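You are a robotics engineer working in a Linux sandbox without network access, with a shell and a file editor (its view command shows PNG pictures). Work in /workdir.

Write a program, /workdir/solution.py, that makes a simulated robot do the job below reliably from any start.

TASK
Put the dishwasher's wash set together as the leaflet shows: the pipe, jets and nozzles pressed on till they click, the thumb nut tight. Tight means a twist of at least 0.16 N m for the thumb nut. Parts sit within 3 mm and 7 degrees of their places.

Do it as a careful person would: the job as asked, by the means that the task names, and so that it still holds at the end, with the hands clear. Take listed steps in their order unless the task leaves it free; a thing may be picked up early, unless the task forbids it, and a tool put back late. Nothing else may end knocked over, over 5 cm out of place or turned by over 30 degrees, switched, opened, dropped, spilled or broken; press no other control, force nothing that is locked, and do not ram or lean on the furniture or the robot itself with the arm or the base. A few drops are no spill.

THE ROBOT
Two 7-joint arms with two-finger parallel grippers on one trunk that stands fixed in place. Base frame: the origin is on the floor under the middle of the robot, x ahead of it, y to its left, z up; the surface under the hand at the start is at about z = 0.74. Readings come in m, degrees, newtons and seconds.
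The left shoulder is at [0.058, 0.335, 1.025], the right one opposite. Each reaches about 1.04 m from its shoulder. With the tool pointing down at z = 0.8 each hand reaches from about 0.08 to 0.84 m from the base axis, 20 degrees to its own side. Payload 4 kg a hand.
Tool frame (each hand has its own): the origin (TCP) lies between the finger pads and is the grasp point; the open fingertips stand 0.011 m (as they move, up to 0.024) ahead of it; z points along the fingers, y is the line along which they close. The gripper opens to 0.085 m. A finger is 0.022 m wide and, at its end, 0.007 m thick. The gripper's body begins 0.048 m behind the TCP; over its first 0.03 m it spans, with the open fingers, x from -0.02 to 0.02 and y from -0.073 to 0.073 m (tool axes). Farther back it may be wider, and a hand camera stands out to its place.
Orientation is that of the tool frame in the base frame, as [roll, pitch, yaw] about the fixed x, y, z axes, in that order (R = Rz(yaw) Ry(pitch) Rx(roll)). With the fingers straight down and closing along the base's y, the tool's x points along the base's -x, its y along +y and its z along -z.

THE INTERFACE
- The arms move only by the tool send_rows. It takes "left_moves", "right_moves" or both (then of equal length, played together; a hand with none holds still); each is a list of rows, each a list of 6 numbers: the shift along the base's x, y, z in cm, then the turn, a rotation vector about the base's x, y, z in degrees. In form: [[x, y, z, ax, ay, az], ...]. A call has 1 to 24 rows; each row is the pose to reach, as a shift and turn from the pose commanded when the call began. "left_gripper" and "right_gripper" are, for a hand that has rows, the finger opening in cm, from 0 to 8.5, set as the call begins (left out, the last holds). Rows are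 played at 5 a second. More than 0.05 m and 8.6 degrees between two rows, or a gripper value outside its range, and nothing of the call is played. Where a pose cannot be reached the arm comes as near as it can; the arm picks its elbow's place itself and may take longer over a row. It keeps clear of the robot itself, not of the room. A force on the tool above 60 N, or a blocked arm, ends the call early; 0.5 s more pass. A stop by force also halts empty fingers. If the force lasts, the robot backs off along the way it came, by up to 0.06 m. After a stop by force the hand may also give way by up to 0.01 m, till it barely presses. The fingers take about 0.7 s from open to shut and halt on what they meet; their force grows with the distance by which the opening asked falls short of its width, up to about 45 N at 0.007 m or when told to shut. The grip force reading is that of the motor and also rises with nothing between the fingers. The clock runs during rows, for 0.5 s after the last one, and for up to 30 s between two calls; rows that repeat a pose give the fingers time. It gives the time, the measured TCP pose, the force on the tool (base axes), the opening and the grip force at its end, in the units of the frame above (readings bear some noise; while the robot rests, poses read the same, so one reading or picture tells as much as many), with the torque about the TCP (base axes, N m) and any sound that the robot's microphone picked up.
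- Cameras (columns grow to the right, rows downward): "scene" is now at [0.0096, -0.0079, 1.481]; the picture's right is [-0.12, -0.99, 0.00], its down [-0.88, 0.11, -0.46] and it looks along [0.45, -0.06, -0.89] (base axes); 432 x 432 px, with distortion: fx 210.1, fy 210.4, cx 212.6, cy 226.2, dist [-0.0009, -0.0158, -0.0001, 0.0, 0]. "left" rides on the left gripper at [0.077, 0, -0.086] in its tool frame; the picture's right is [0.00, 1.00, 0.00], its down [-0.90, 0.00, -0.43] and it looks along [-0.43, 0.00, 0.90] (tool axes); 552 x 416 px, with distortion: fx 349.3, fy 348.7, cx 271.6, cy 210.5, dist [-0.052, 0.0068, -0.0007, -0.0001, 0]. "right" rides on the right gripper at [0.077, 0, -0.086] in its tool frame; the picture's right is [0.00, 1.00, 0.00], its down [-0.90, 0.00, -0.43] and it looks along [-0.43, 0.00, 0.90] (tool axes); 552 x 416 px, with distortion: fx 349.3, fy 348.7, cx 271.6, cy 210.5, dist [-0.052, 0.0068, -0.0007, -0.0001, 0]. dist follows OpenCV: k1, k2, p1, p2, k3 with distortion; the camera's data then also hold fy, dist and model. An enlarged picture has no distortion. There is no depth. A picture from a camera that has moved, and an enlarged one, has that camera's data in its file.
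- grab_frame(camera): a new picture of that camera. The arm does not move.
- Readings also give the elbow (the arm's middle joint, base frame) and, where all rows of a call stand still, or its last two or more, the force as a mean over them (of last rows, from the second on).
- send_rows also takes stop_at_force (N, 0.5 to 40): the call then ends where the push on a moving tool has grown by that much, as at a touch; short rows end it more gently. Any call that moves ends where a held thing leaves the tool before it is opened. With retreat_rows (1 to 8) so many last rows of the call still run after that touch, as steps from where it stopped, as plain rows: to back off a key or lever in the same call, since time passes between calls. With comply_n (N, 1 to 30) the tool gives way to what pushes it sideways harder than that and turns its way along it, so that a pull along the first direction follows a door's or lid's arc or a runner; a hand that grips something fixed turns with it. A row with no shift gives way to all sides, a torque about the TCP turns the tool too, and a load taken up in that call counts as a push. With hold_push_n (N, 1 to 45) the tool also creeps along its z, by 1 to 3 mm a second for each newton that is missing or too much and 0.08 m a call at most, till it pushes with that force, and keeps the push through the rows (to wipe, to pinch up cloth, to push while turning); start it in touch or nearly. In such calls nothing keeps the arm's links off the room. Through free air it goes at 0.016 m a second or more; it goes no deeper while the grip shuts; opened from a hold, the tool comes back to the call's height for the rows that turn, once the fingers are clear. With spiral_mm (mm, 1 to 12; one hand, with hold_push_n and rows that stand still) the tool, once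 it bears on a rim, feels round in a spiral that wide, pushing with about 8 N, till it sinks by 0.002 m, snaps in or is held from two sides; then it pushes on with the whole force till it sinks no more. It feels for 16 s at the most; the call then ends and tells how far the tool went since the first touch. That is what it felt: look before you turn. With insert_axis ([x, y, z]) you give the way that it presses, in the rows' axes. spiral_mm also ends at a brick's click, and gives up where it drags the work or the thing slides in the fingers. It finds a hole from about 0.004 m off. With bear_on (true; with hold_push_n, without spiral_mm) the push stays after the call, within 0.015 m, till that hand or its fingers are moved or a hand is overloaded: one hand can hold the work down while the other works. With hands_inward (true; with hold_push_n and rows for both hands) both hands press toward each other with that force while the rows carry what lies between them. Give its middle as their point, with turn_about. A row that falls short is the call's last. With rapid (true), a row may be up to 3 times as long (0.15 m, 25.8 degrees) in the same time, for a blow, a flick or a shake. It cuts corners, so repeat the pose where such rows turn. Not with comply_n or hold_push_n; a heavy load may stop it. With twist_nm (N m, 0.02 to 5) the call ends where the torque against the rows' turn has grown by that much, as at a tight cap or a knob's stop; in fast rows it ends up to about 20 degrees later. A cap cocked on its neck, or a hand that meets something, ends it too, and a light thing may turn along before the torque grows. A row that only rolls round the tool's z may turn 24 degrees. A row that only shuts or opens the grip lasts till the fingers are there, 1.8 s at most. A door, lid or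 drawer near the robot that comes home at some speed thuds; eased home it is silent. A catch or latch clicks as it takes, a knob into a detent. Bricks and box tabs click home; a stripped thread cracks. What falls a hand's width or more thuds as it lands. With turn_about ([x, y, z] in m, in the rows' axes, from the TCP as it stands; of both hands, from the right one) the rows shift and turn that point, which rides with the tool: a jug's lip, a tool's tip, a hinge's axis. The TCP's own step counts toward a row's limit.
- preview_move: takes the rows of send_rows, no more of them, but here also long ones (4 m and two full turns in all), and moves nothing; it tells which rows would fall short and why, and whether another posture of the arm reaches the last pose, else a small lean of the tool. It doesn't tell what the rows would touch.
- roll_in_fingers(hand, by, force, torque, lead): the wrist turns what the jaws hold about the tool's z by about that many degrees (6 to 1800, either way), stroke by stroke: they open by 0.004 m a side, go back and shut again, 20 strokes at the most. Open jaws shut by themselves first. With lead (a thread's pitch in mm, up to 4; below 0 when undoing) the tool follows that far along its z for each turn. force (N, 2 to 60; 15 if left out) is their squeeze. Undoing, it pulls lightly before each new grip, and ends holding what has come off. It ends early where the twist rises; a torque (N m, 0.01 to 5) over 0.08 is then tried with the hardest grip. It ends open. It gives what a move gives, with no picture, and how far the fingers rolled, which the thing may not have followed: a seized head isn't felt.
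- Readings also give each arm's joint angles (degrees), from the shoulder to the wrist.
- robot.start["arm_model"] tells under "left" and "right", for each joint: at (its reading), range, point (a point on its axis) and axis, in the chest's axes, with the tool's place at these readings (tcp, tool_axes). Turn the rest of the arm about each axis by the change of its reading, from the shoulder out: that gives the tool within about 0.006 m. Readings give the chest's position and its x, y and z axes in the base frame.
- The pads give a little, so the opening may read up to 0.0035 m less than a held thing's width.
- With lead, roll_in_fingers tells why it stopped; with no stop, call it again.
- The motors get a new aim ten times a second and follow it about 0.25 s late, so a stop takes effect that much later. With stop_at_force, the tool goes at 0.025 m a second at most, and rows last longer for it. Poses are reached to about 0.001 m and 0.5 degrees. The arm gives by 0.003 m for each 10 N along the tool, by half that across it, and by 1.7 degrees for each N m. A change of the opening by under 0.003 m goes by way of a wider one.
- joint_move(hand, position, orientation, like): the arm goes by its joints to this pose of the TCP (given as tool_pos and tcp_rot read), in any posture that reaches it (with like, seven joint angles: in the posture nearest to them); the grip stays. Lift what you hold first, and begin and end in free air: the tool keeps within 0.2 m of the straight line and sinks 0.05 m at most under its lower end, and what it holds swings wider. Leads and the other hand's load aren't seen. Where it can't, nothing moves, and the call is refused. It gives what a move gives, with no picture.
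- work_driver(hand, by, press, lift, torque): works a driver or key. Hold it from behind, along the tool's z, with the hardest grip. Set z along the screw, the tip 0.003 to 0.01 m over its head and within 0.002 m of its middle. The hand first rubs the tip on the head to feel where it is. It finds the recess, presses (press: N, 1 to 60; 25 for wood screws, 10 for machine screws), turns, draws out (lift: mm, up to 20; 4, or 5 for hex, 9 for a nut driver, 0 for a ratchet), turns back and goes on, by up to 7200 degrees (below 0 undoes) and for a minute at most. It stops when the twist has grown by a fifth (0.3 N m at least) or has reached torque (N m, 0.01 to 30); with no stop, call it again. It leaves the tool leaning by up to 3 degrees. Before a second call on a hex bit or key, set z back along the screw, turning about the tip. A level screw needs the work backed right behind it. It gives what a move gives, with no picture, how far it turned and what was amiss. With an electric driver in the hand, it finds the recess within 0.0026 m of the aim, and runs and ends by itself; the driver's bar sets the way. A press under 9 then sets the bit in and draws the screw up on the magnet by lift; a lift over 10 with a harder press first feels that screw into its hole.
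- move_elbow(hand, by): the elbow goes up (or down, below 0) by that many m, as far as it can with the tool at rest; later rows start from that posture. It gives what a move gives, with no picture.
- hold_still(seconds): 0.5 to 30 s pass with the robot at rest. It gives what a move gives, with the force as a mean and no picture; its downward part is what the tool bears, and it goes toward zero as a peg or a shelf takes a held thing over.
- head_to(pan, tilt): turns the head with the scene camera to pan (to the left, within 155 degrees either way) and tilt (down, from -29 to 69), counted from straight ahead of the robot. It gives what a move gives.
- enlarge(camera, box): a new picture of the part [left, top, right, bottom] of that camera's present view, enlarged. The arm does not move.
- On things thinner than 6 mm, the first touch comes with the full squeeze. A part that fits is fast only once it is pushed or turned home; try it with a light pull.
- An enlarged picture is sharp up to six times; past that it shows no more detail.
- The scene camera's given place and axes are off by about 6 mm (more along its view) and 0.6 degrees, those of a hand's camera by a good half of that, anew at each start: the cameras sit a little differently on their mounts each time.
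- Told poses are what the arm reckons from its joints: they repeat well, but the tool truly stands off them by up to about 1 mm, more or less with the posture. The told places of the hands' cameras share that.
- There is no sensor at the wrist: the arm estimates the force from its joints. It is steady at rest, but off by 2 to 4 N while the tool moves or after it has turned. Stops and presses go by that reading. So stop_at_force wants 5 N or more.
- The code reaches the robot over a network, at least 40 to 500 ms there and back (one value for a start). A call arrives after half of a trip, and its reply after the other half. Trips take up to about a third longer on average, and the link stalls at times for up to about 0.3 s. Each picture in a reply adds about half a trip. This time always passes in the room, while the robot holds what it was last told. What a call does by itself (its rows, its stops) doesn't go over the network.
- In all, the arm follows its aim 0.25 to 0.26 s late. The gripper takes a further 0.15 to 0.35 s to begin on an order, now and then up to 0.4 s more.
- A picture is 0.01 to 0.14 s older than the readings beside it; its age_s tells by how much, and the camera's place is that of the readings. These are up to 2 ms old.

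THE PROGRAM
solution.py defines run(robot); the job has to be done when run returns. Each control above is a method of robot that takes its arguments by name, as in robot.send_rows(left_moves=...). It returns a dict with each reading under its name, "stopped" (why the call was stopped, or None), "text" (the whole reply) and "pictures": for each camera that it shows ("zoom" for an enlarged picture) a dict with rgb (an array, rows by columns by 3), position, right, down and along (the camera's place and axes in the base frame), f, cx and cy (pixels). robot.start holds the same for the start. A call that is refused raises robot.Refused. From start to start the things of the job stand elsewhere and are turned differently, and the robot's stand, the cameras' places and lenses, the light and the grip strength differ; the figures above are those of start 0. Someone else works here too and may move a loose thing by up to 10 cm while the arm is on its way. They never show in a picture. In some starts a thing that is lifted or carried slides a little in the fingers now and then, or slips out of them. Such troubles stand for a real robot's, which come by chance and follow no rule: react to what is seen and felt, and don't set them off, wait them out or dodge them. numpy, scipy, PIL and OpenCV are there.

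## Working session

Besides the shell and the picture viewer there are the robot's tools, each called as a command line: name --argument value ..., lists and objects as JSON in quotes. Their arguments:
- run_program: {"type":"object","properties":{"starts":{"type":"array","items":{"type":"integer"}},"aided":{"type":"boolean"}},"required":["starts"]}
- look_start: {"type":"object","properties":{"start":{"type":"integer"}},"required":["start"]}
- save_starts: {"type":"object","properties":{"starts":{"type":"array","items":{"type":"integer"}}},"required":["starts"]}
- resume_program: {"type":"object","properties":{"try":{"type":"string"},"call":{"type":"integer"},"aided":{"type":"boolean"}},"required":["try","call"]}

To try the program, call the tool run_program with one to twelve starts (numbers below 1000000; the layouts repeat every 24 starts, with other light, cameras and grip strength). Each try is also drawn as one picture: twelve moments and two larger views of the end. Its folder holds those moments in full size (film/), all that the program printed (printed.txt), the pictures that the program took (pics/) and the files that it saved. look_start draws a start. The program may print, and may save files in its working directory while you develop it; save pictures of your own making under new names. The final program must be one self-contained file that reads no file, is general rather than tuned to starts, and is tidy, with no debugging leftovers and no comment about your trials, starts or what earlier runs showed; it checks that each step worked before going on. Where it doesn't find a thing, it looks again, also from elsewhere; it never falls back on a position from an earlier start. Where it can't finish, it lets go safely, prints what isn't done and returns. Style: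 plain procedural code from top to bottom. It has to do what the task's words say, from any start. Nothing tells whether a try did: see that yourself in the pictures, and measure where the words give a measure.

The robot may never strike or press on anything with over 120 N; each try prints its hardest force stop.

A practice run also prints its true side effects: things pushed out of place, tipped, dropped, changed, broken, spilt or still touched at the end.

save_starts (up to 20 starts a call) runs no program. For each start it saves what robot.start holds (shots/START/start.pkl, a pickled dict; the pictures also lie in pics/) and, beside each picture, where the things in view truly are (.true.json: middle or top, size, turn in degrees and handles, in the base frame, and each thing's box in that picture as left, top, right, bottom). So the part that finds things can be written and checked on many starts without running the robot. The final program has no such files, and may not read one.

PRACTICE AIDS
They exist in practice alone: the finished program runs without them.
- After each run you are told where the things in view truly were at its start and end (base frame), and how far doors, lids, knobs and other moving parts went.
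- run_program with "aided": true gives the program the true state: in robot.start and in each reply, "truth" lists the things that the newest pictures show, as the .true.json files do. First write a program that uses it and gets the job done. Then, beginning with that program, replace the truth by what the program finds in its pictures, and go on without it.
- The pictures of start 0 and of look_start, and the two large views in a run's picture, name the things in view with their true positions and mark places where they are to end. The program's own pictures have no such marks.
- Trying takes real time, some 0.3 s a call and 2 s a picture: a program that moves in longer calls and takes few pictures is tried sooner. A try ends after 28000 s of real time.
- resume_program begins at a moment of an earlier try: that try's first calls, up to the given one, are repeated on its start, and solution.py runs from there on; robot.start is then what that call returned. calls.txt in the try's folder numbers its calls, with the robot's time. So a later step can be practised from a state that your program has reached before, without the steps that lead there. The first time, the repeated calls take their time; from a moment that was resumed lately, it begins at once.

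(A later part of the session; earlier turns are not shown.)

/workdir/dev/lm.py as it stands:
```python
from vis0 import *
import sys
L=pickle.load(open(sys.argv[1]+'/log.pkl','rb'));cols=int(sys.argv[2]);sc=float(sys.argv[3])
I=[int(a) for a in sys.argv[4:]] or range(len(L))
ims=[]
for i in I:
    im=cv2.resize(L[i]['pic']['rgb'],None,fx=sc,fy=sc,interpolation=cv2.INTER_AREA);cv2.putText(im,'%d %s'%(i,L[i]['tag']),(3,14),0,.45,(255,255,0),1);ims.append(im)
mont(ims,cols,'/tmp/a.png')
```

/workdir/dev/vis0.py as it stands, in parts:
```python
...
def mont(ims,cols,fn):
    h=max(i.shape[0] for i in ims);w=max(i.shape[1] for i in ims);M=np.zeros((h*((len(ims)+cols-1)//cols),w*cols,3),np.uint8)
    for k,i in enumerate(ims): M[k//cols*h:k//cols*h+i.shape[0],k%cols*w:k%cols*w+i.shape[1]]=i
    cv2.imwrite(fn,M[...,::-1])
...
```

View /tmp/a.png

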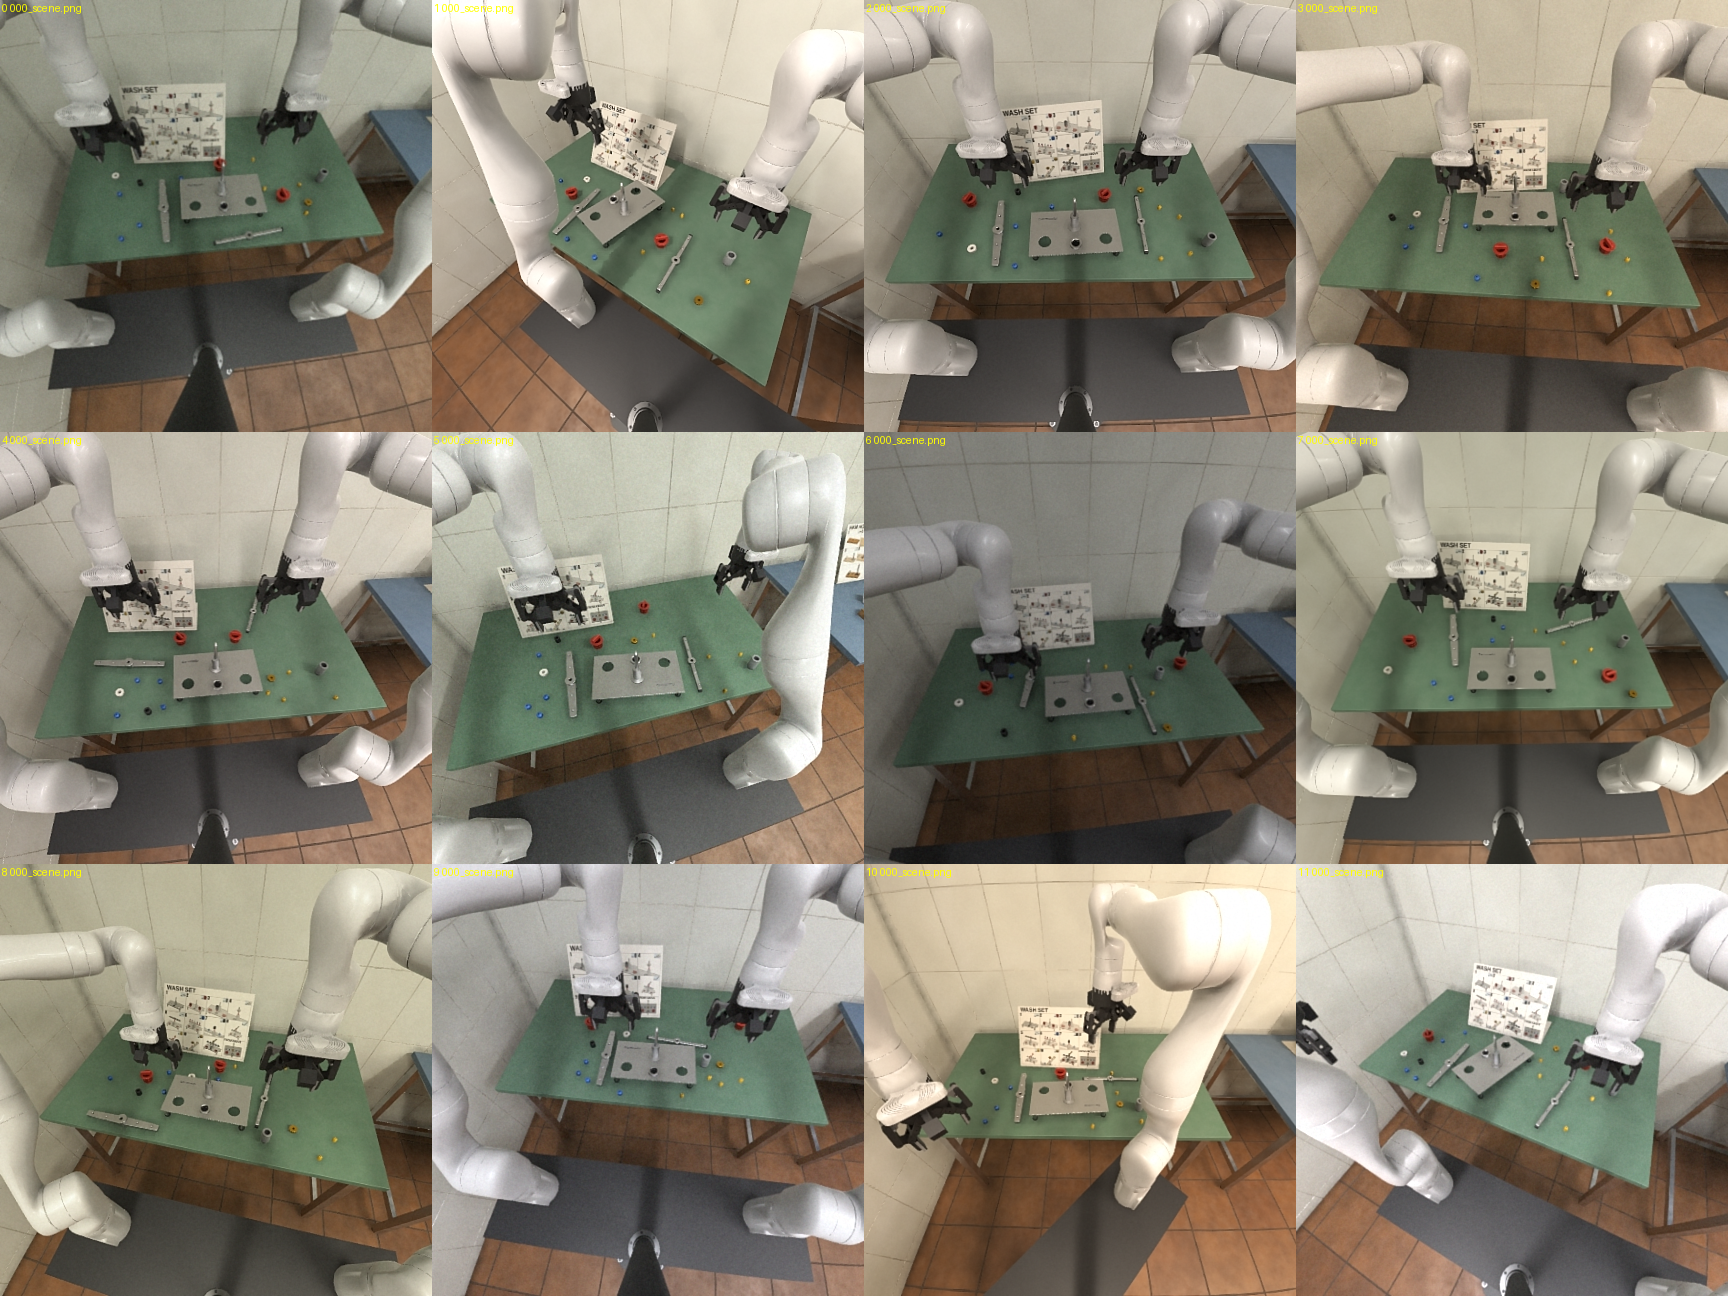

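```bash
cd /workdir && cat dev/e5.py dev/m6.py; export PYTHONPATH=dev; python - <<'E'
import pickle
for r in ['003_start0','004_start0','005_start0','007_start0','008_start0','008_start6','008_start11']:
    L=pickle.load(open(f'runs/{r}/log.pkl','rb'));print(r,[(i,l['tag']) for i,l in enumerate(L)])
E
python dev/lm.py runs/004_start0 6 0.55
```

```text
def main(robot):
    pan=robot.start['head pan, tilt'][0];c=.55*np.array([np.cos(np.radians(pan)),np.sin(np.radians(pan))])
    for h,s in (('left',1),('right',-1)):
        a=azim(h,c)+75*s;p=SH[h]+[.29*np.cos(np.radians(a)),.29*np.sin(np.radians(a)),.08]
        q7=S['r'][h+'_joint angles'][6]*-s
        r=move(h,(p,a+np.sign(q7)*90,0));print(h,r[h+'_joint angles'],r['stopped'])
    pic=shot('scene','full');im=cv2.GaussianBlur(pic['rgb'].astype(np.float32)+4,(0,0),1.5)
    g=np.log(im[...,1]/im[...,0]);m=((g>.17)&(np.log(im[...,1]/im[...,2])>.05)).astype(np.uint8)
    n,lab,st,_=cv2.connectedComponentsWithStats(cv2.morphologyEx(m,cv2.MORPH_OPEN,np.ones((5,5))));k=1+np.argmax(st[1:,4])
    hull=np.zeros_like(m);cv2.fillConvexPoly(hull,cv2.convexHull(cv2.findNonZero((lab==k).astype(np.uint8))),1)
    x,y,w,hh=st[k,:4];nx=int(np.ceil(w/128));ny=int(np.ceil(hh/128))
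    for j in range(ny):
        for i in range(nx):
            u=np.clip(x+w/2+(i-nx/2)*128-3,0,432-134);v=np.clip(y+hh+4-(j+1)*128-3,0,432-134)
            if hull[int(v):int(v)+134,int(u):int(u)+134].sum()>50: shot('scene','tile',[u,v,u+134,v+134])
    if abs(pan+6.9)<.05:
        h='right';c=pic['position']
        p=np.array([.5,-.2,1.25]);az=np.degrees(np.arctan2(-.2,.5))
        move(h,(p,az+90,0));call('head_to',pan=az,tilt=10);
        shot('scene','side',[116,116,336,336]);shot('scene','side2',[156,196,276,316])
        move(h,(p,az,0));shot('scene','front',[156,196,276,316]);rel(h,[0,0,0],grip=3.2);shot('scene','front',[156,196,276,316])
from vis0 import *
import json
for s in range(12):
    st=pickle.load(open(f'shots/{s}/start.pkl','rb'));t=json.load(open(f'shots/{s}/pics/000_scene.true.json'))['things'][0]
    R=Rot.from_euler('z',t['yaw'],degrees=True).as_matrix();c=np.r_[t['centre'][:2],0];o=[]
    for cam,pic in st['pictures'].items():
        def col(P):
            uv=proj(pic,P).astype(int);H,W=pic['rgb'].shape[:2];k=(uv>=0).all(1)&(uv[:,0]<W)&(uv[:,1]<(H if cam=='scene' else 270))
            if k.sum()<8: return np.full(3,np.nan)
            v=pic['rgb'][uv[k,1],uv[k,0]]+1.;return np.median(np.c_[np.log(v[:,0]/v[:,1]),np.log(v[:,2]/v[:,1]),v[:,1]],0)
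        g=np.random.rand(300,3)-.5;a=col(c+(g*[.3,.16,0])@R.T+[0,0,.789]);b=col(circ(c+[0,0,.74],.24,100)[0])
        o.append('%s tab %.2f %.2f %3.0f plate-tab %.2f %.2f %3.0f'%(cam[0],*b,*(a-b)[:2],a[2]))
    print(s,' | '.join(o))
L=pickle.load(open('runs/008_start0/log.pkl','rb'));ims=[]
for l in L[-4:]:
    p,R=l['pose'] if l['pose'] else (None,None)
    az=np.degrees(np.arctan2(-.2,.5));p=np.array([.5,-.2,1.25]);e=np.array([-np.sin(np.radians(az)),np.cos(np.radians(az)),0])
    G=np.array([p+e*a+[0,0,b] for a in np.arange(-.12,.121,.02) for b in np.arange(-.02,.34,.02)])
    im=draw(l['pic'],G,1.6);im=np.clip((im/255.)**.6*255,0,255).astype(np.uint8);draw(l['pic'],circ(p,.002)[0],1.6,(255,255,0),im);ims.append(im)
mont(ims,2,'/tmp/a.png')
003_start0 [(0, 'plate150'), (1, 'plate90'), (2, 'plate30'), (3, 'plate-30'), (4, 'plate-90'), (5, 'side-90'), (6, 'top'), (7, 'mid'), (8, 'side-30'), (9, 'top'), (10, 'mid'), (11, 'side90'), (12, 'top'), (13, 'mid'), (14, 'side150'), (15, 'top'), (16, 'mid'), (17, 'sc')]
004_start0 [(0, 'basket_full'), (1, 'basket_top'), (2, 'basket_side'), (3, 'pipe_full'), (4, 'pipe_top'), (5, 'pipe_side'), (6, 'nut_full'), (7, 'nut_top'), (8, 'nut_side'), (9, 'nozzle_full'), (10, 'nozzle_top'), (11, 'nozzle_side'), (12, 'rinse_full'), (13, 'rinse_top'), (14, 'rinse_side'), (15, 'rinse_sidefull'), (16, 'rinse_above'), (17, 'jet_full'), (18, 'jet_top'), (19, 'jet_side'), (20, 'ring_full'), (21, 'ring_top'), (22, 'ring_side'), (23, 'spacer_full'), (24, 'spacer_top'), (25, 'spacer_side'), (26, 'wash_full'), (27, 'wash_top'), (28, 'wash_side'), (29, 'wash_sidefull'), (30, 'wash_above'), (31, 'cal'), (32, 'cal'), (33, 'cal'), (34, 'cal'), (35, 'sc'), (36, 'gripper')]
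005_start0 [(0, 'held'), (1, 'over'), (2, 'placed'), (3, 'held'), (4, 'over'), (5, 'placed'), (6, 'held'), (7, 'over'), (8, 'placed'), (9, 'held'), (10, 'over'), (11, 'placed'), (12, 'arm'), (13, 'held'), (14, 'over'), (15, 'pushed'), (16, 'placed'), (17, 'arm'), (18, 'sc')]
007_start0 [(0, 'over'), (1, 'pushed'), (2, 'over'), (3, 'pushed'), (4, 'over'), (5, 'over'), (6, 'arm'), (7, 'over'), (8, 'pushed'), (9, 'over'), (10, 'pushed'), (11, 'over'), (12, 'pushed'), (13, 'over'), (14, 'pushed'), (15, 'over'), (16, 'nut'), (17, 'nut'), (18, 'nut'), (19, 'nut'), (20, 'arm'), (21, 'sc')]
008_start0 [(0, 'full'), (1, 'tile'), (2, 'tile'), (3, 'tile'), (4, 'tile'), (5, 'tile'), (6, 'tile'), (7, 'side'), (8, 'side2'), (9, 'front'), (10, 'front')]
008_start6 [(0, 'full'), (1, 'tile'), (2, 'tile'), (3, 'tile'), (4, 'tile'), (5, 'tile'), (6, 'tile')]
008_start11 [(0, 'full'), (1, 'tile'), (2, 'tile'), (3, 'tile'), (4, 'tile'), (5, 'tile'), (6, 'tile')]Traceback (most recent call last):
  File "/workdir/dev/lm.py", line 1, in <module>
    from vis0 import *
  File "/workdir/dev/vis0.py", line 1, in <module>
    import numpy as np, cv2, pickle
ModuleNotFoundError: No module named 'cv2'
```

View /tmp/a.png

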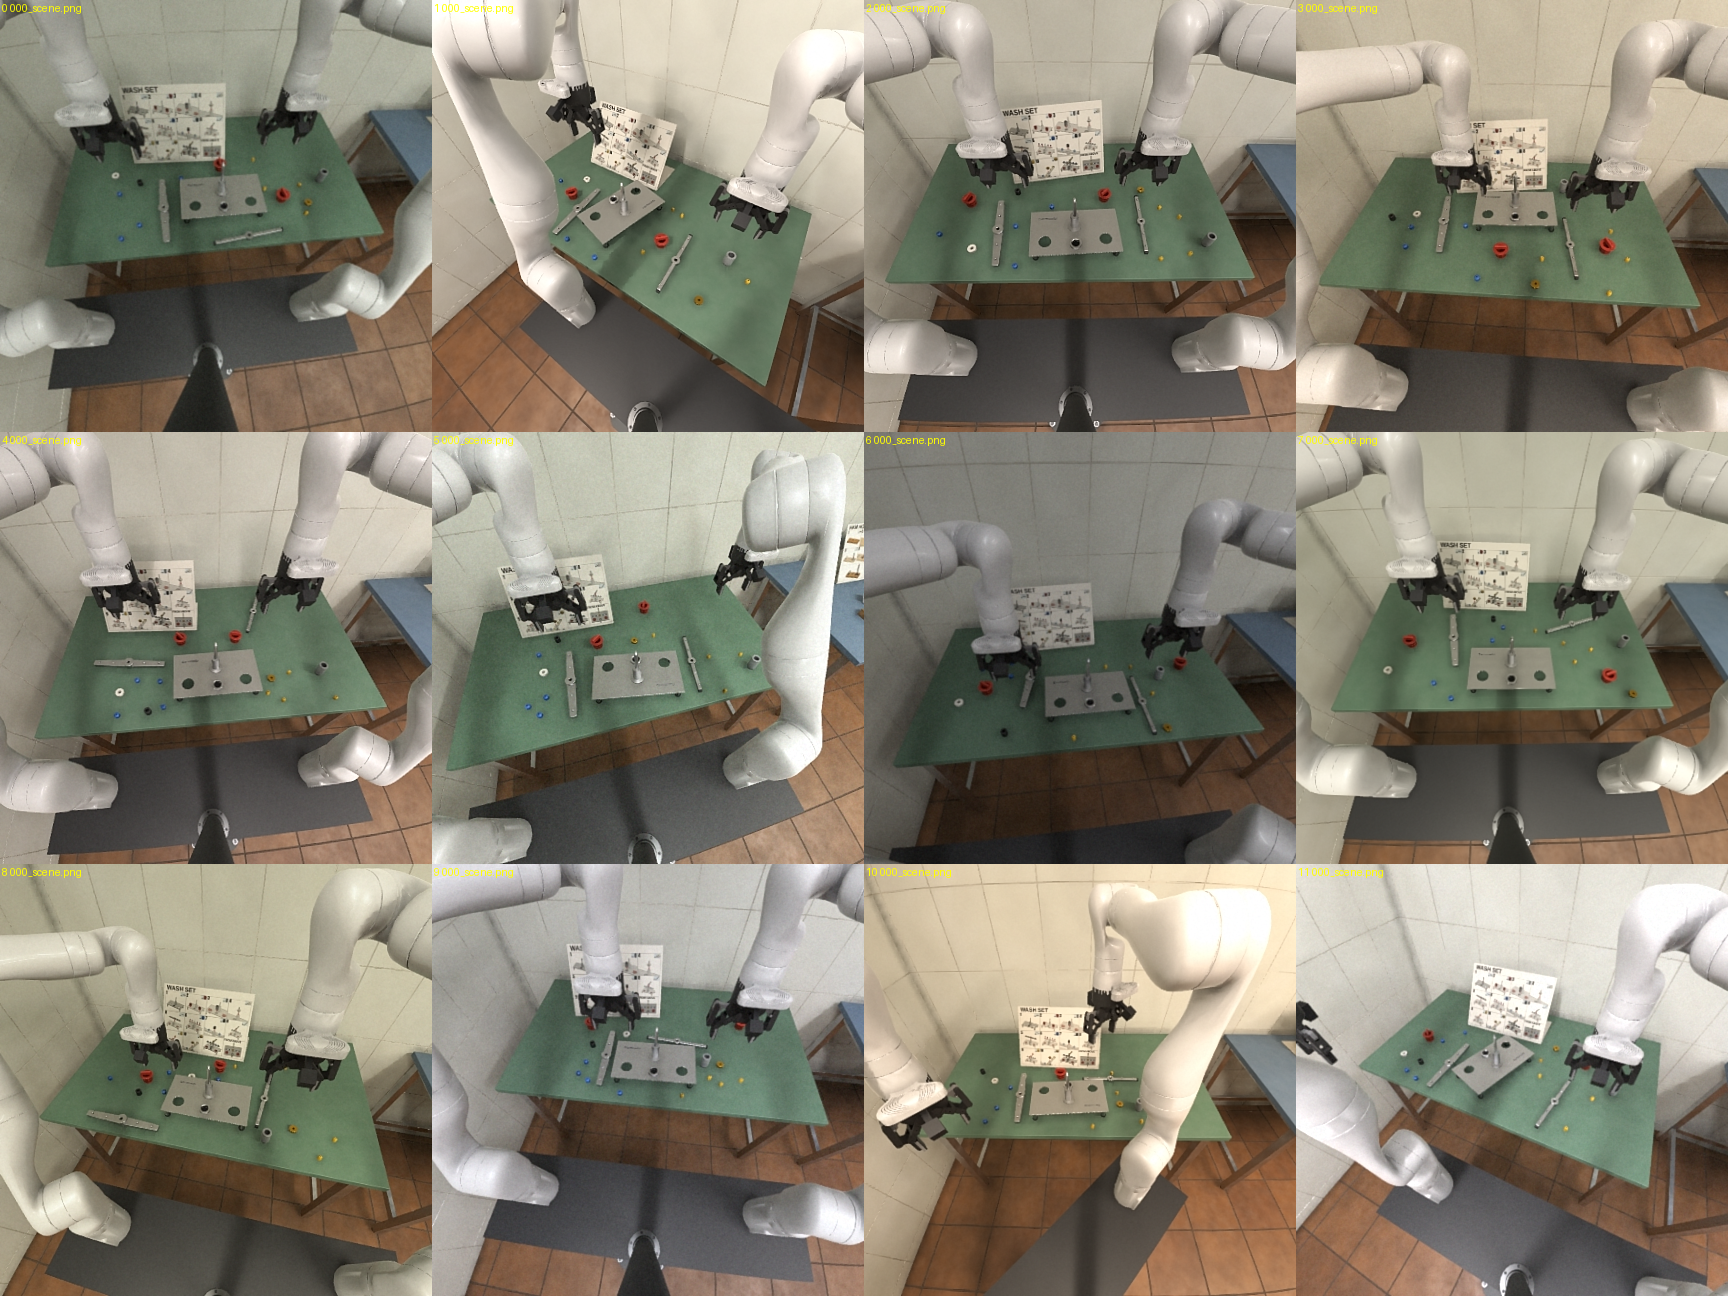

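```bash
cd /workdir && echo $PYTHONPATH; python dev/lm.py runs/004_start0 6 0.55 0 1 2 3 4 5 6 7 8 9 10 11 17 18 19 20 21 22 23 24 25 12 13 16 26 27 30 31 32 33 && cp /tmp/a.png /tmp/b.png && python dev/lm.py runs/005_start0 6 0.55 0 1 2 3 4 5 6 7 8 9 10 11 12 13 14 15 16 17
```

```text
(no output)
```

View /tmp/b.png

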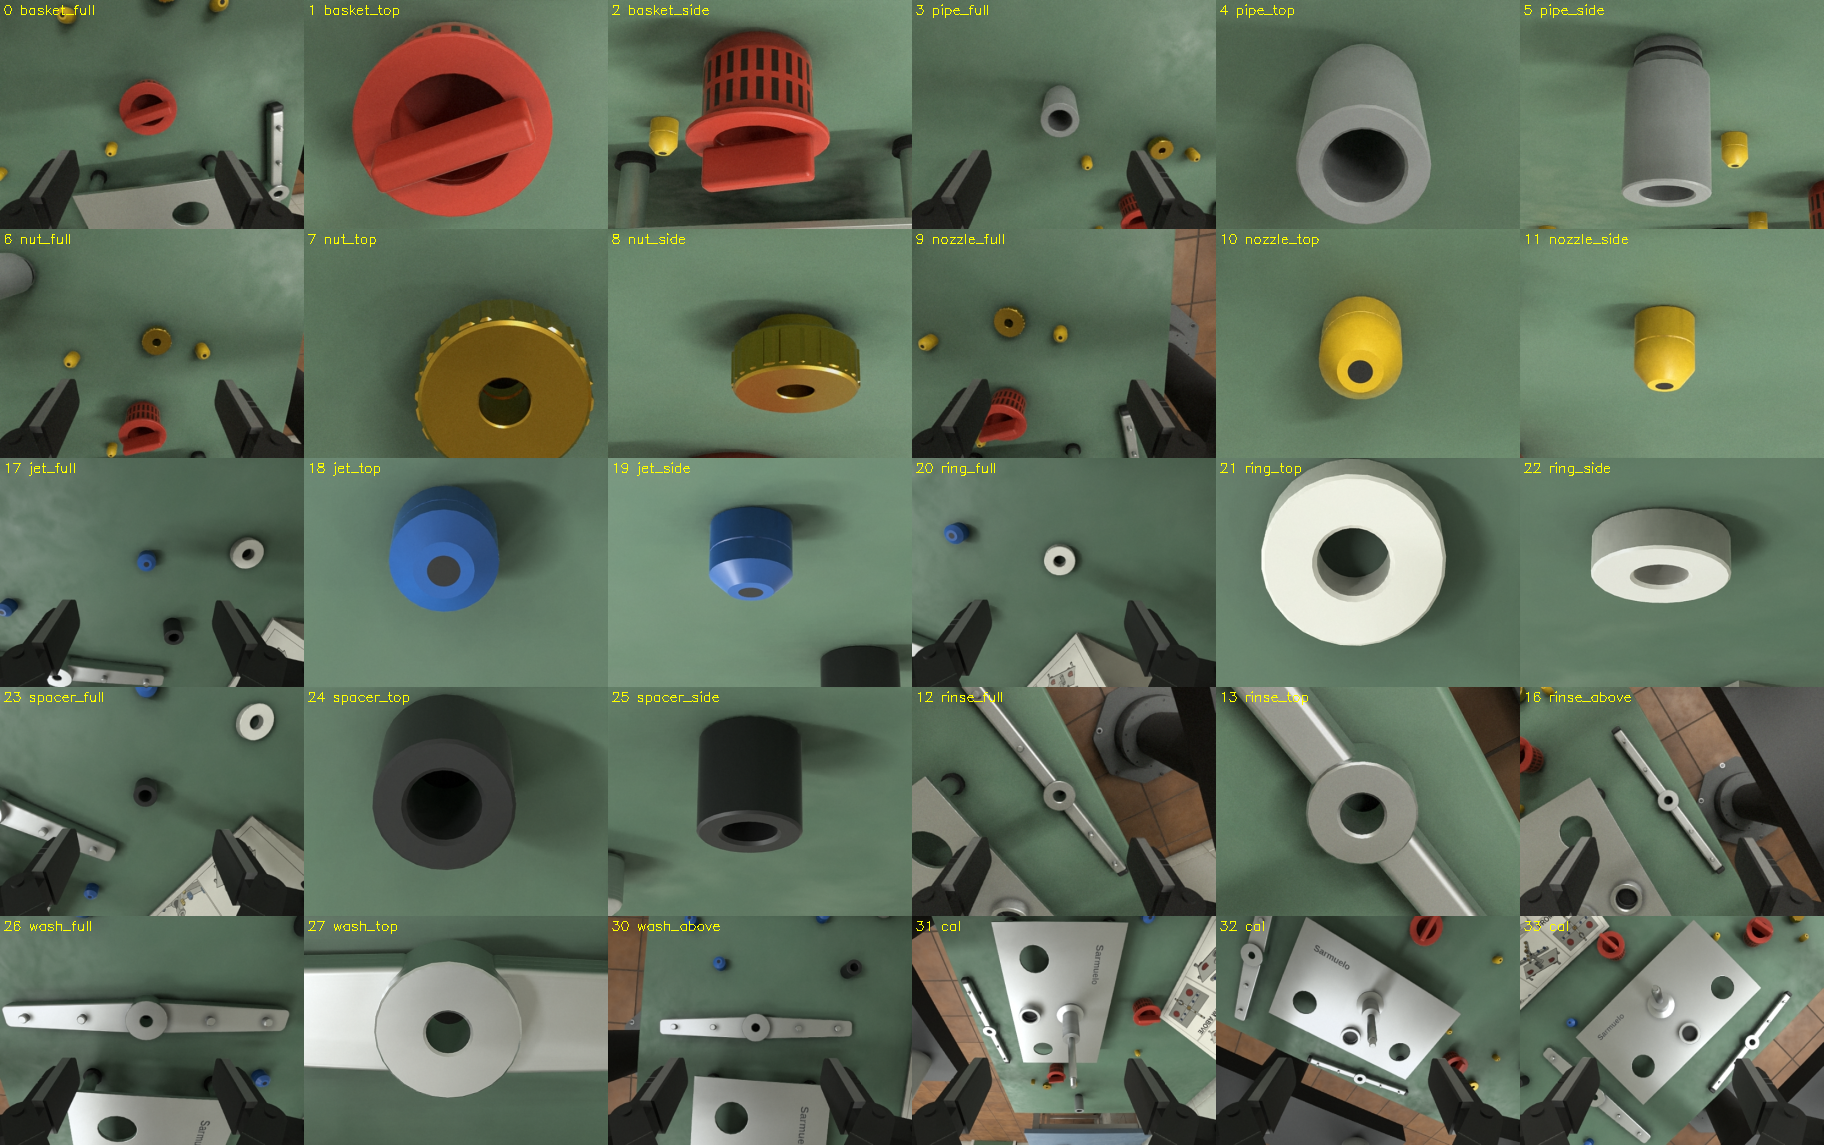

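View /tmp/a.png

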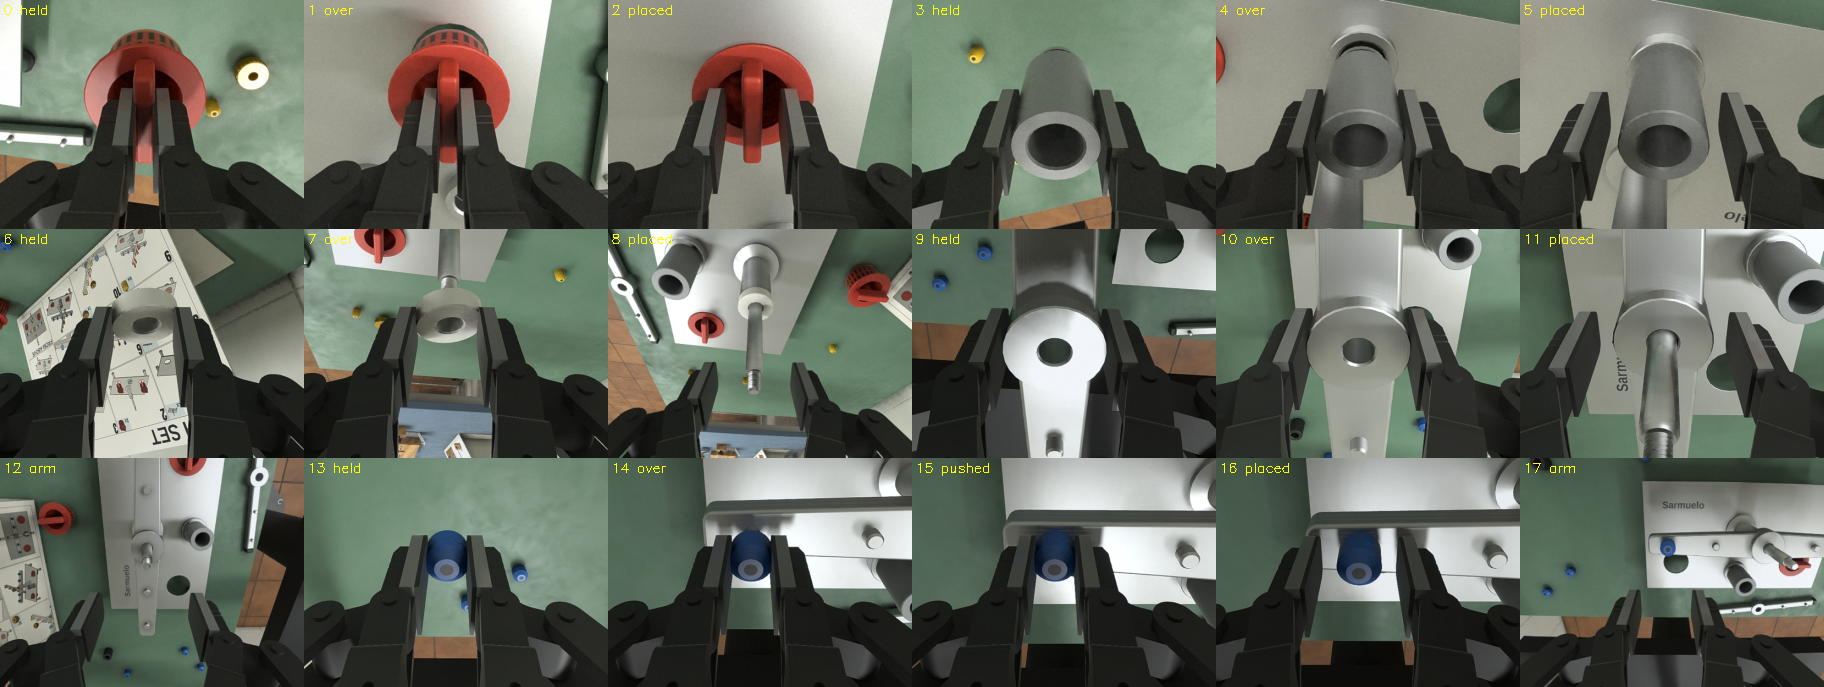

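```bash
cd /workdir && python dev/lm.py runs/007_start0 6 0.55 0 2 3 4 5 6 7 8 9 11 15 16 19 20 21 && cp /tmp/a.png /tmp/b.png && python - <<'E'
import sys;sys.path.insert(0,'dev')
from vis0 import *
ims=[]
for s in (6,11,8):
    L=pickle.load(open(f'runs/008_start{s}/log.pkl','rb'))
    ims+=[cv2.resize(l['pic']['rgb'],None,fx=.6,fy=.6,interpolation=cv2.INTER_AREA) for l in L[:7]]+[np.zeros((5,5,3),np.uint8)]*(7-len(L[:7]))
mont(ims,7,'/tmp/a.png')
print({k:v for k,v in L[0]['pic'].items() if k!='rgb'});print({k:v for k,v in L[1]['pic'].items() if k!='rgb'})
st=pickle.load(open('shots/0/start.pkl','rb'));print(st.keys());print(st['arm_model'])
E
```

```text
{'position': array([0.0225, 0.0172, 1.4968]), 'right': array([ 0.2141, -0.9768,  0.    ]), 'down': array([-0.7536, -0.1652, -0.6363]), 'along': array([ 0.6215,  0.1362, -0.7715]), 'f': 227.7, 'cx': 212.6, 'cy': 226.2, 'fy': 228.1, 'dist': array([-0.0009, -0.0158, -0.0001,  0.    ,  0.    ]), 'model': 'radial', 'age_s': 0.038}
{'position': array([0.0225, 0.0172, 1.4968]), 'right': array([ 0.2141, -0.9768,  0.    ]), 'down': array([-0.7536, -0.1652, -0.6363]), 'along': array([ 0.6215,  0.1363, -0.7715]), 'f': 718.2, 'cx': 616.8, 'cy': 101.1, 'age_s': 0.04}
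dict_keys(['stopped', 'text', 't', 'left_tool_pos', 'left_tcp_rot', 'left_wrist_force', 'left_torque', 'left_finger_gap', 'left_finger_force', 'left_joint angles', 'left_elbow', 'right_tool_pos', 'right_tcp_rot', 'right_wrist_force', 'right_torque', 'right_finger_gap', 'right_finger_force', 'right_joint angles', 'right_elbow', 'chest position', 'chest axes', 'head pan, tilt', 'pictures', 'arm_model'])
{'left': {'at': [-19.18, 21.37, -61.77, 82.89, 18.76, 86.74, 138.09], 'range': [[-175.0, 175.0], [-126.0, 126.0], [-175.0, 175.0], [2.0, 145.0], [-175.0, 175.0], [-117.0, 117.0], [-175.0, 175.0]], 'point': [[0.06, 0.33, -0.1284], [0.0582, 0.3351, 0.0], [0.1285, 0.3663, 0.1959], [0.197, 0.3869, 0.3939], [0.3478, 0.2433, 0.3843], [0.4264, 0.1724, 0.3784], [0.4264, 0.1722, 0.2109]], 'axis': [[0.0, 0.0, -1.0], [-0.3286, 0.9445, 0.0], [0.3441, 0.1197, 0.9313], [0.6195, 0.7164, -0.321], [0.7427, -0.6673, -0.0558], [0.6683, 0.7439, 0.0], [0.0008, -0.0007, -1.0]], 'slides': [False, False, False, False, False, False, False], 'tcp': [0.4265, 0.1721, 0.0689], 'tool_axes': [[-1.0, 0.0004, -0.0008], [0.0004, 1.0, -0.0007], [0.0008, -0.0007, -1.0]]}, 'right': {'at': [-35.17, 34.06, -77.48, 83.65, 33.22, 88.27, 139.05], 'range': [[-175.0, 175.0], [-126.0, 126.0], [-175.0, 175.0], [2.0, 145.0], [-175.0, 175.0], [-117.0, 117.0], [-175.0, 175.0]], 'point': [[0.06, -0.33, -0.1284], [0.0569, -0.3344, 0.0], [0.1496, -0.4075, 0.1743], [0.2425, -0.4713, 0.352], [0.3965, -0.3307, 0.3495], [0.4764, -0.2613, 0.3464], [0.4765, -0.2611, 0.179]], 'axis': [[0.0, 0.0, 1.0], [0.576, 0.8174, 0.0], [-0.4578, 0.3227, -0.8284], [-0.5362, 0.643, 0.5468], [-0.7554, -0.6546, 0.029], [-0.6549, 0.7557, -0.001], [-0.0015, -0.0001, 1.0]], 'slides': [False, False, False, False, False, False, False], 'tcp': [0.4768, -0.2611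, 0.0369], 'tool_axes': [[-1.0, 0.0007, -0.0015], [0.0007, 1.0, 0.0001], [0.0015, 0.0001, -1.0]]}}
```

View /tmp/b.png

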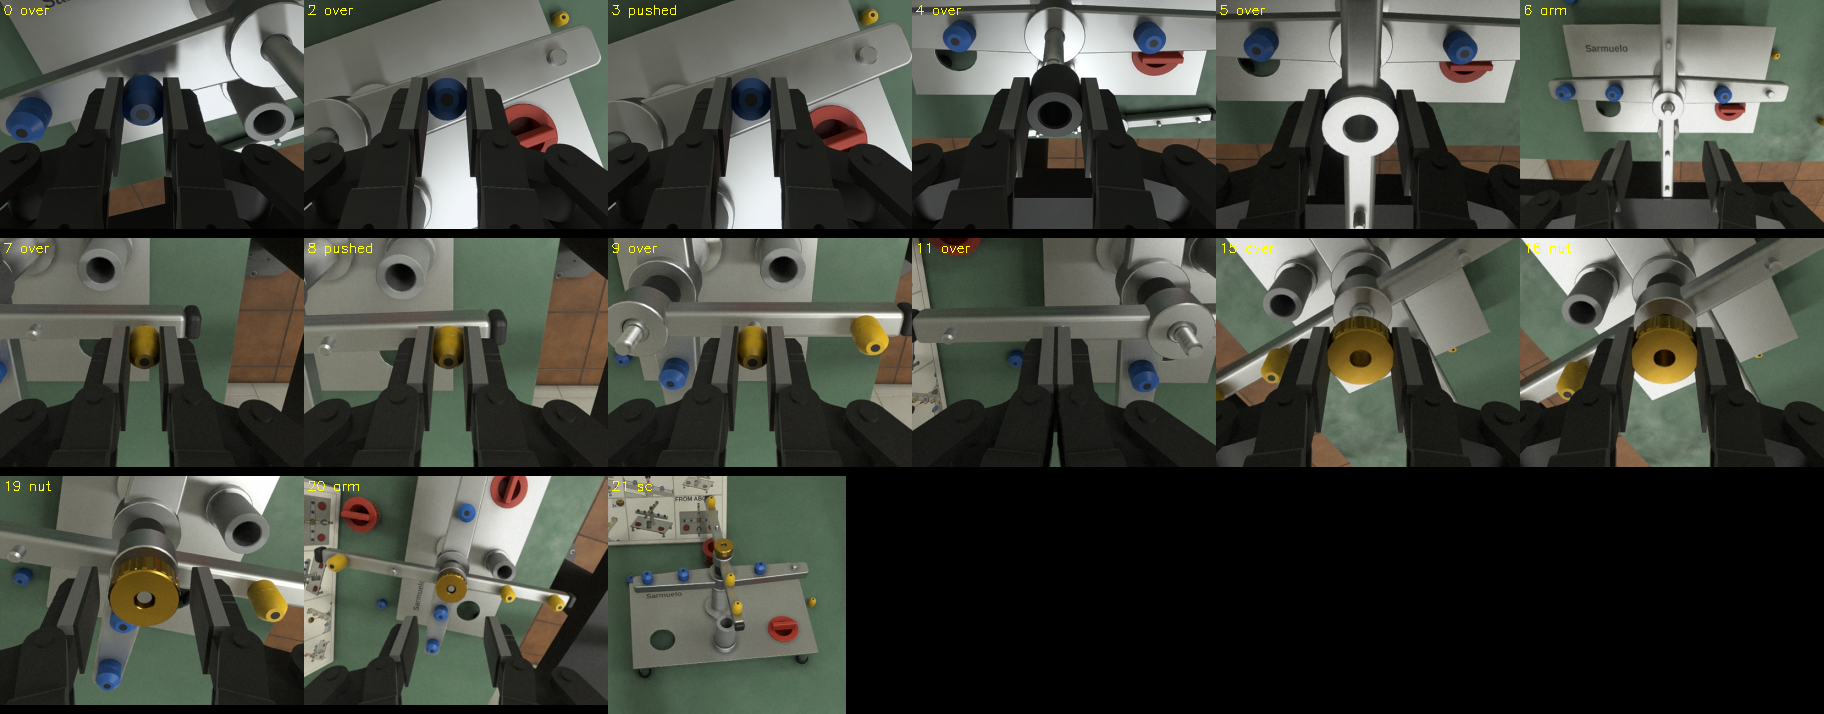

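View /tmp/a.png

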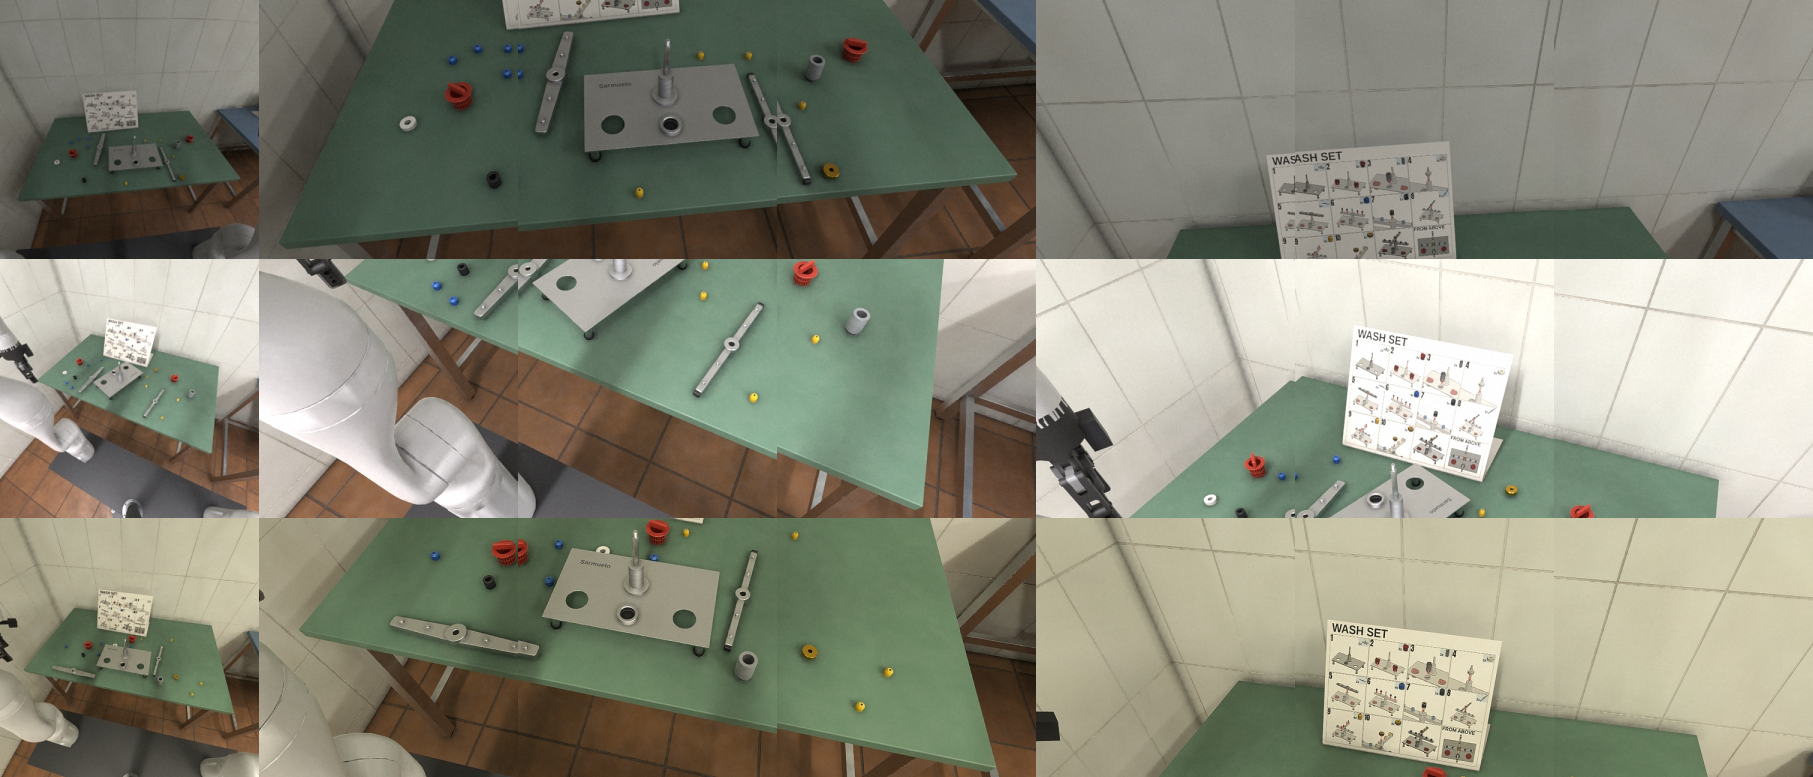

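```bash
cd /workdir && df -h . | tail -1; head -12 dev/base2.py; python - <<'E'
import sys;sys.path.insert(0,'dev')
from vis0 import *
st=pickle.load(open('shots/0/start.pkl','rb'));AM=st['arm_model']
def fk(h,q):
    m=AM[h];T=np.eye(4);P=[]
    for a,p,ax,qq in zip(m['at'],m['point'],m['axis'],q):
        P.append(T[:3,:3]@p+T[:3,3]);R=Rot.from_rotvec(np.array(ax)*np.radians(qq-a)).as_matrix();M=np.eye(4);M[:3,:3]=R;M[:3,3]=p-R@p;T=T@M
    return np.array(P)
last=None
for r in ['003_start0','004_start0','005_start0','007_start0']:
    for l in pickle.load(open(f'runs/{r}/log.pkl','rb')):
        if not l['q'] or (last is not None and np.abs(np.array(l['q'])-last).max()<25): continue
        last=np.array(l['q']);h=l['hand'];P=fk(h,l['q']);s,e,w=P[1],P[3],P[5];u=(w-s)/np.linalg.norm(w-s);up=np.array([0,0,1])-u*u[2];up/=np.linalg.norm(up);out=np.cross(up,u)*(1 if h=='left' else -1)
        R=l['pose'][1];f=(w-e)/np.linalg.norm(w-e)
        print(h[0],'d %.2f az %4.0f dz %.2f swivel %4.0f'%(np.linalg.norm(w-s),np.degrees(np.arctan2(u[1],u[0])),w[2],np.degrees(np.arctan2((e-s)@out,(e-s)@up))),'psi_eff %4.0f'%np.degrees(np.arctan2(f@R[:,1],f@R[:,0])),np.round(l['q']).astype(int))
E
```

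```text
/dev/vda        252G  1.6G   80G   2% /
PC=np.array([.4975,-.1114,.789]);PR=Rot.from_euler('z',-89.9,degrees=True).as_matrix()
def pl(x,y,z): return PC+PR@[x,y,z]
def tip(g): return .0105+np.sqrt(.0571**2-(g/2-.0049)**2)-.043
def sh(tag,h):
    r=S['r']
    ex=[l for l in r['text'].split('\n') if not l.split(':')[0].endswith(KNOWN) and not l.startswith('t:') and 'joints allow' not in l]
    print(tag,r['t'],np.round(np.array(r[h+'_tool_pos'])*1e3,1).tolist(),'F',r[h+'_wrist_force'],'gap %.1f'%(r[h+'_finger_gap']*1e3),r[h+'_finger_force'],r['stopped'] or '',ex or '')
def settle(h,p,yaw,tilt,v=False):
    for i in range(4):
        p0,R0=pose(h);d=p-p0;rv=Rot.from_matrix(axes(yaw,tilt)@R0.T).as_rotvec(degrees=True)
        if v: print('   settle',np.round(d*1e3,2),np.round(rv,2))
        if np.linalg.norm(d)<.00025 and np.linalg.norm(rv)<.25: break
r d 0.58 az   27 dz 0.31 swivel   24 psi_eff  106 [   3   31  -41   75 -160  -81  -73]
r d 0.58 az   27 dz 0.31 swivel   33 psi_eff   41 [  -2   35  -53   75 -153  -83 -138]
r d 0.58 az   27 dz 0.31 swivel   46 psi_eff  -27 [  -8   41  -68   75 -142  -88  153]
r d 0.58 az   27 dz 0.31 swivel   38 psi_eff  -83 [  -5   37  -60   75 -148  -85   98]
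r d 0.58 az   27 dz 0.31 swivel   37 psi_eff -142 [  -4   36  -58   75 -150  -84   39]
r d 0.55 az    1 dz 0.32 swivel   41 psi_eff -119 [ -41   34  -71   84 -161  -77   62]
r d 0.72 az   11 dz 0.33 swivel   54 psi_eff  -59 [   0   57  -58   26 -145 -115  122]
r d 0.70 az   45 dz 0.32 swivel   39 psi_eff   34 [  33   51  -44   36 -138 -112 -145]
r d 0.53 az   53 dz 0.32 swivel   33 psi_eff   69 [  10   28  -67   89 -140  -85 -110]
r d 0.45 az   -4 dz 0.15 swivel    1 psi_eff  -97 [ -5  29   0 105   0  46 -95]
r d 0.52 az  -43 dz 0.08 swivel   11 psi_eff  -46 [-53  46 -15  91 -25  68 -45]
r d 0.58 az  -24 dz 0.15 swivel   -0 psi_eff  -76 [-24  43   2  77  -2  61 -75]
r d 0.72 az  -50 dz 0.08 swivel   13 psi_eff  -55 [-53  73 -11  26 -21 106 -54]
r d 0.45 az  -20 dz 0.13 swivel   -0 psi_eff  -80 [-19  30   2 107  -2  43 -78]
r d 0.59 az  -53 dz 0.05 swivel   11 psi_eff  -42 [-60  54 -12  75 -20  80 -41]
r d 0.39 az  -18 dz 0.13 swivel   -0 psi_eff  -81 [-18  24   2 119  -2  37 -79]
r d 0.53 az  -56 dz 0.05 swivel    9 psi_eff  -36 [-64  49 -11  88 -20  74 -35]
r d 0.32 az   28 dz 0.13 swivel   -7 psi_eff -135 [  44   18   22  131  -13   33 -132]
r d 0.24 az    9 dz 0.12 swivel    3 psi_eff -101 [ -2  12 -11 145 -33  17 -97]
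r d 0.49 az   39 dz 0.20 swivel   -7 psi_eff -157 [  49   27   15   99    4   78 -156]
l d 0.54 az   -2 dz 0.13 swivel   12 psi_eff  114 [  -9   41  -17   88   14   54 -112]
l d 0.56 az   33 dz 0.05 swivel   34 psi_eff   72 [-55  58 -40  82  -5  60 -70]
l d 0.63 az    1 dz 0.13 swivel   10 psi_eff  126 [  -6   53  -11   62   10   66 -125]
l d 0.55 az   32 dz 0.05 swivel   33 psi_eff   84 [-54  57 -40  85 -10  46 -82]
l d 0.59 az  -10 dz 0.14 swivel    7 psi_eff  136 [   5   46   -8   74    7   60 -135]
l d 0.45 az   24 dz 0.06 swivel   34 psi_eff   89 [-54  50 -46 106 -13  28 -86]
l d 0.49 az  -26 dz 0.14 swivel    9 psi_eff  132 [  16   35  -14   98   11   48 -130]
l d 0.43 az   17 dz 0.06 swivel   35 psi_eff   77 [-48  50 -47 110  -9  38 -75]
l d 0.60 az  -41 dz 0.20 swivel   10 psi_eff  145 [  33   42  -13   71   25   88 -144]
l d 0.56 az  -24 dz 0.29 swivel   14 psi_eff  118 [   8   27  -25   81   -7   64 -117]
l d 0.72 az  -41 dz 0.34 swivel   24 psi_eff   76 [ 37  54 -23  20  20 107 -75]
l d 0.53 az  -46 dz 0.31 swivel   22 psi_eff   22 [ 14  24 -47  87  27  53 -21]
l d 0.72 az  -51 dz 0.34 swivel   48 psi_eff  -68 [ 41  56 -51  24  42 108  69]
r d 0.47 az   -4 dz 0.18 swivel   27 psi_eff  -13 [-37  34 -48 102  29  57 -11]
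r d 0.44 az   16 dz 0.14 swivel   11 psi_eff -119 [   1   29  -20  108   13   44 -118]
r d 0.60 az  -24 dz 0.21 swivel   26 psi_eff  -14 [-42  44 -35  72  24  72 -13]
r d 0.47 az   31 dz 0.15 swivel   60 psi_eff  107 [-12  57 -79 102  59  74 108]
l d 0.61 az   12 dz 0.28 swivel    3 psi_eff  113 [ -14   34   -3   69  -22   67 -111]
l d 0.58 az  -36 dz 0.24 swivel    9 psi_eff  132 [  28   35  -12   76  -13   52 -130]
l d 0.56 az  -27 dz 0.31 swivel   14 psi_eff   41 [  9  25 -26  80  11  77 -40]
l d 0.69 az  -45 dz 0.27 swivel   37 psi_eff  -31 [ 32  54 -41  41  33  92  32]
l d 0.57 az   -2 dz 0.24 swivel   15 psi_eff   14 [-12  34 -24  78  14  70 -13]
l d 0.59 az  -35 dz 0.21 swivel   18 psi_eff   48 [ 22  42 -24  73  17  69 -47]
l d 0.57 az  -57 dz 0.17 swivel   -5 psi_eff   50 [ 61  40   9  80  19  37 -48]
l d 0.69 az  -45 dz 0.27 swivel   -2 psi_eff   44 [ 45  50   5  40  -4  90 -42]
r d 0.57 az   26 dz 0.27 swivel   37 psi_eff  -52 [ -4  40 -56  78  33  79 -51]
r d 0.48 az   33 dz 0.25 swivel   20 psi_eff -142 [   0   24  -45   99   19   64 -141]
r d 0.62 az   24 dz 0.25 swivel   26 psi_eff -130 [   6   42  -35   66   24   78 -129]
r d 0.51 az   29 dz 0.21 swivel   25 psi_eff  -70 [  1  34 -44  93  56  48 -69]
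r d 0.58 az   26 dz 0.27 swivel   45 psi_eff    3 [ -7  44 -64  77  39  82   4]
r d 0.56 az   26 dz 0.25 swivel  -40 psi_eff -176 [  58   40   62   82  -36   79 -175]
r d 0.56 az   26 dz 0.25 swivel  -17 psi_eff  -89 [ 44  32  30  82 -17  70 -88]
```

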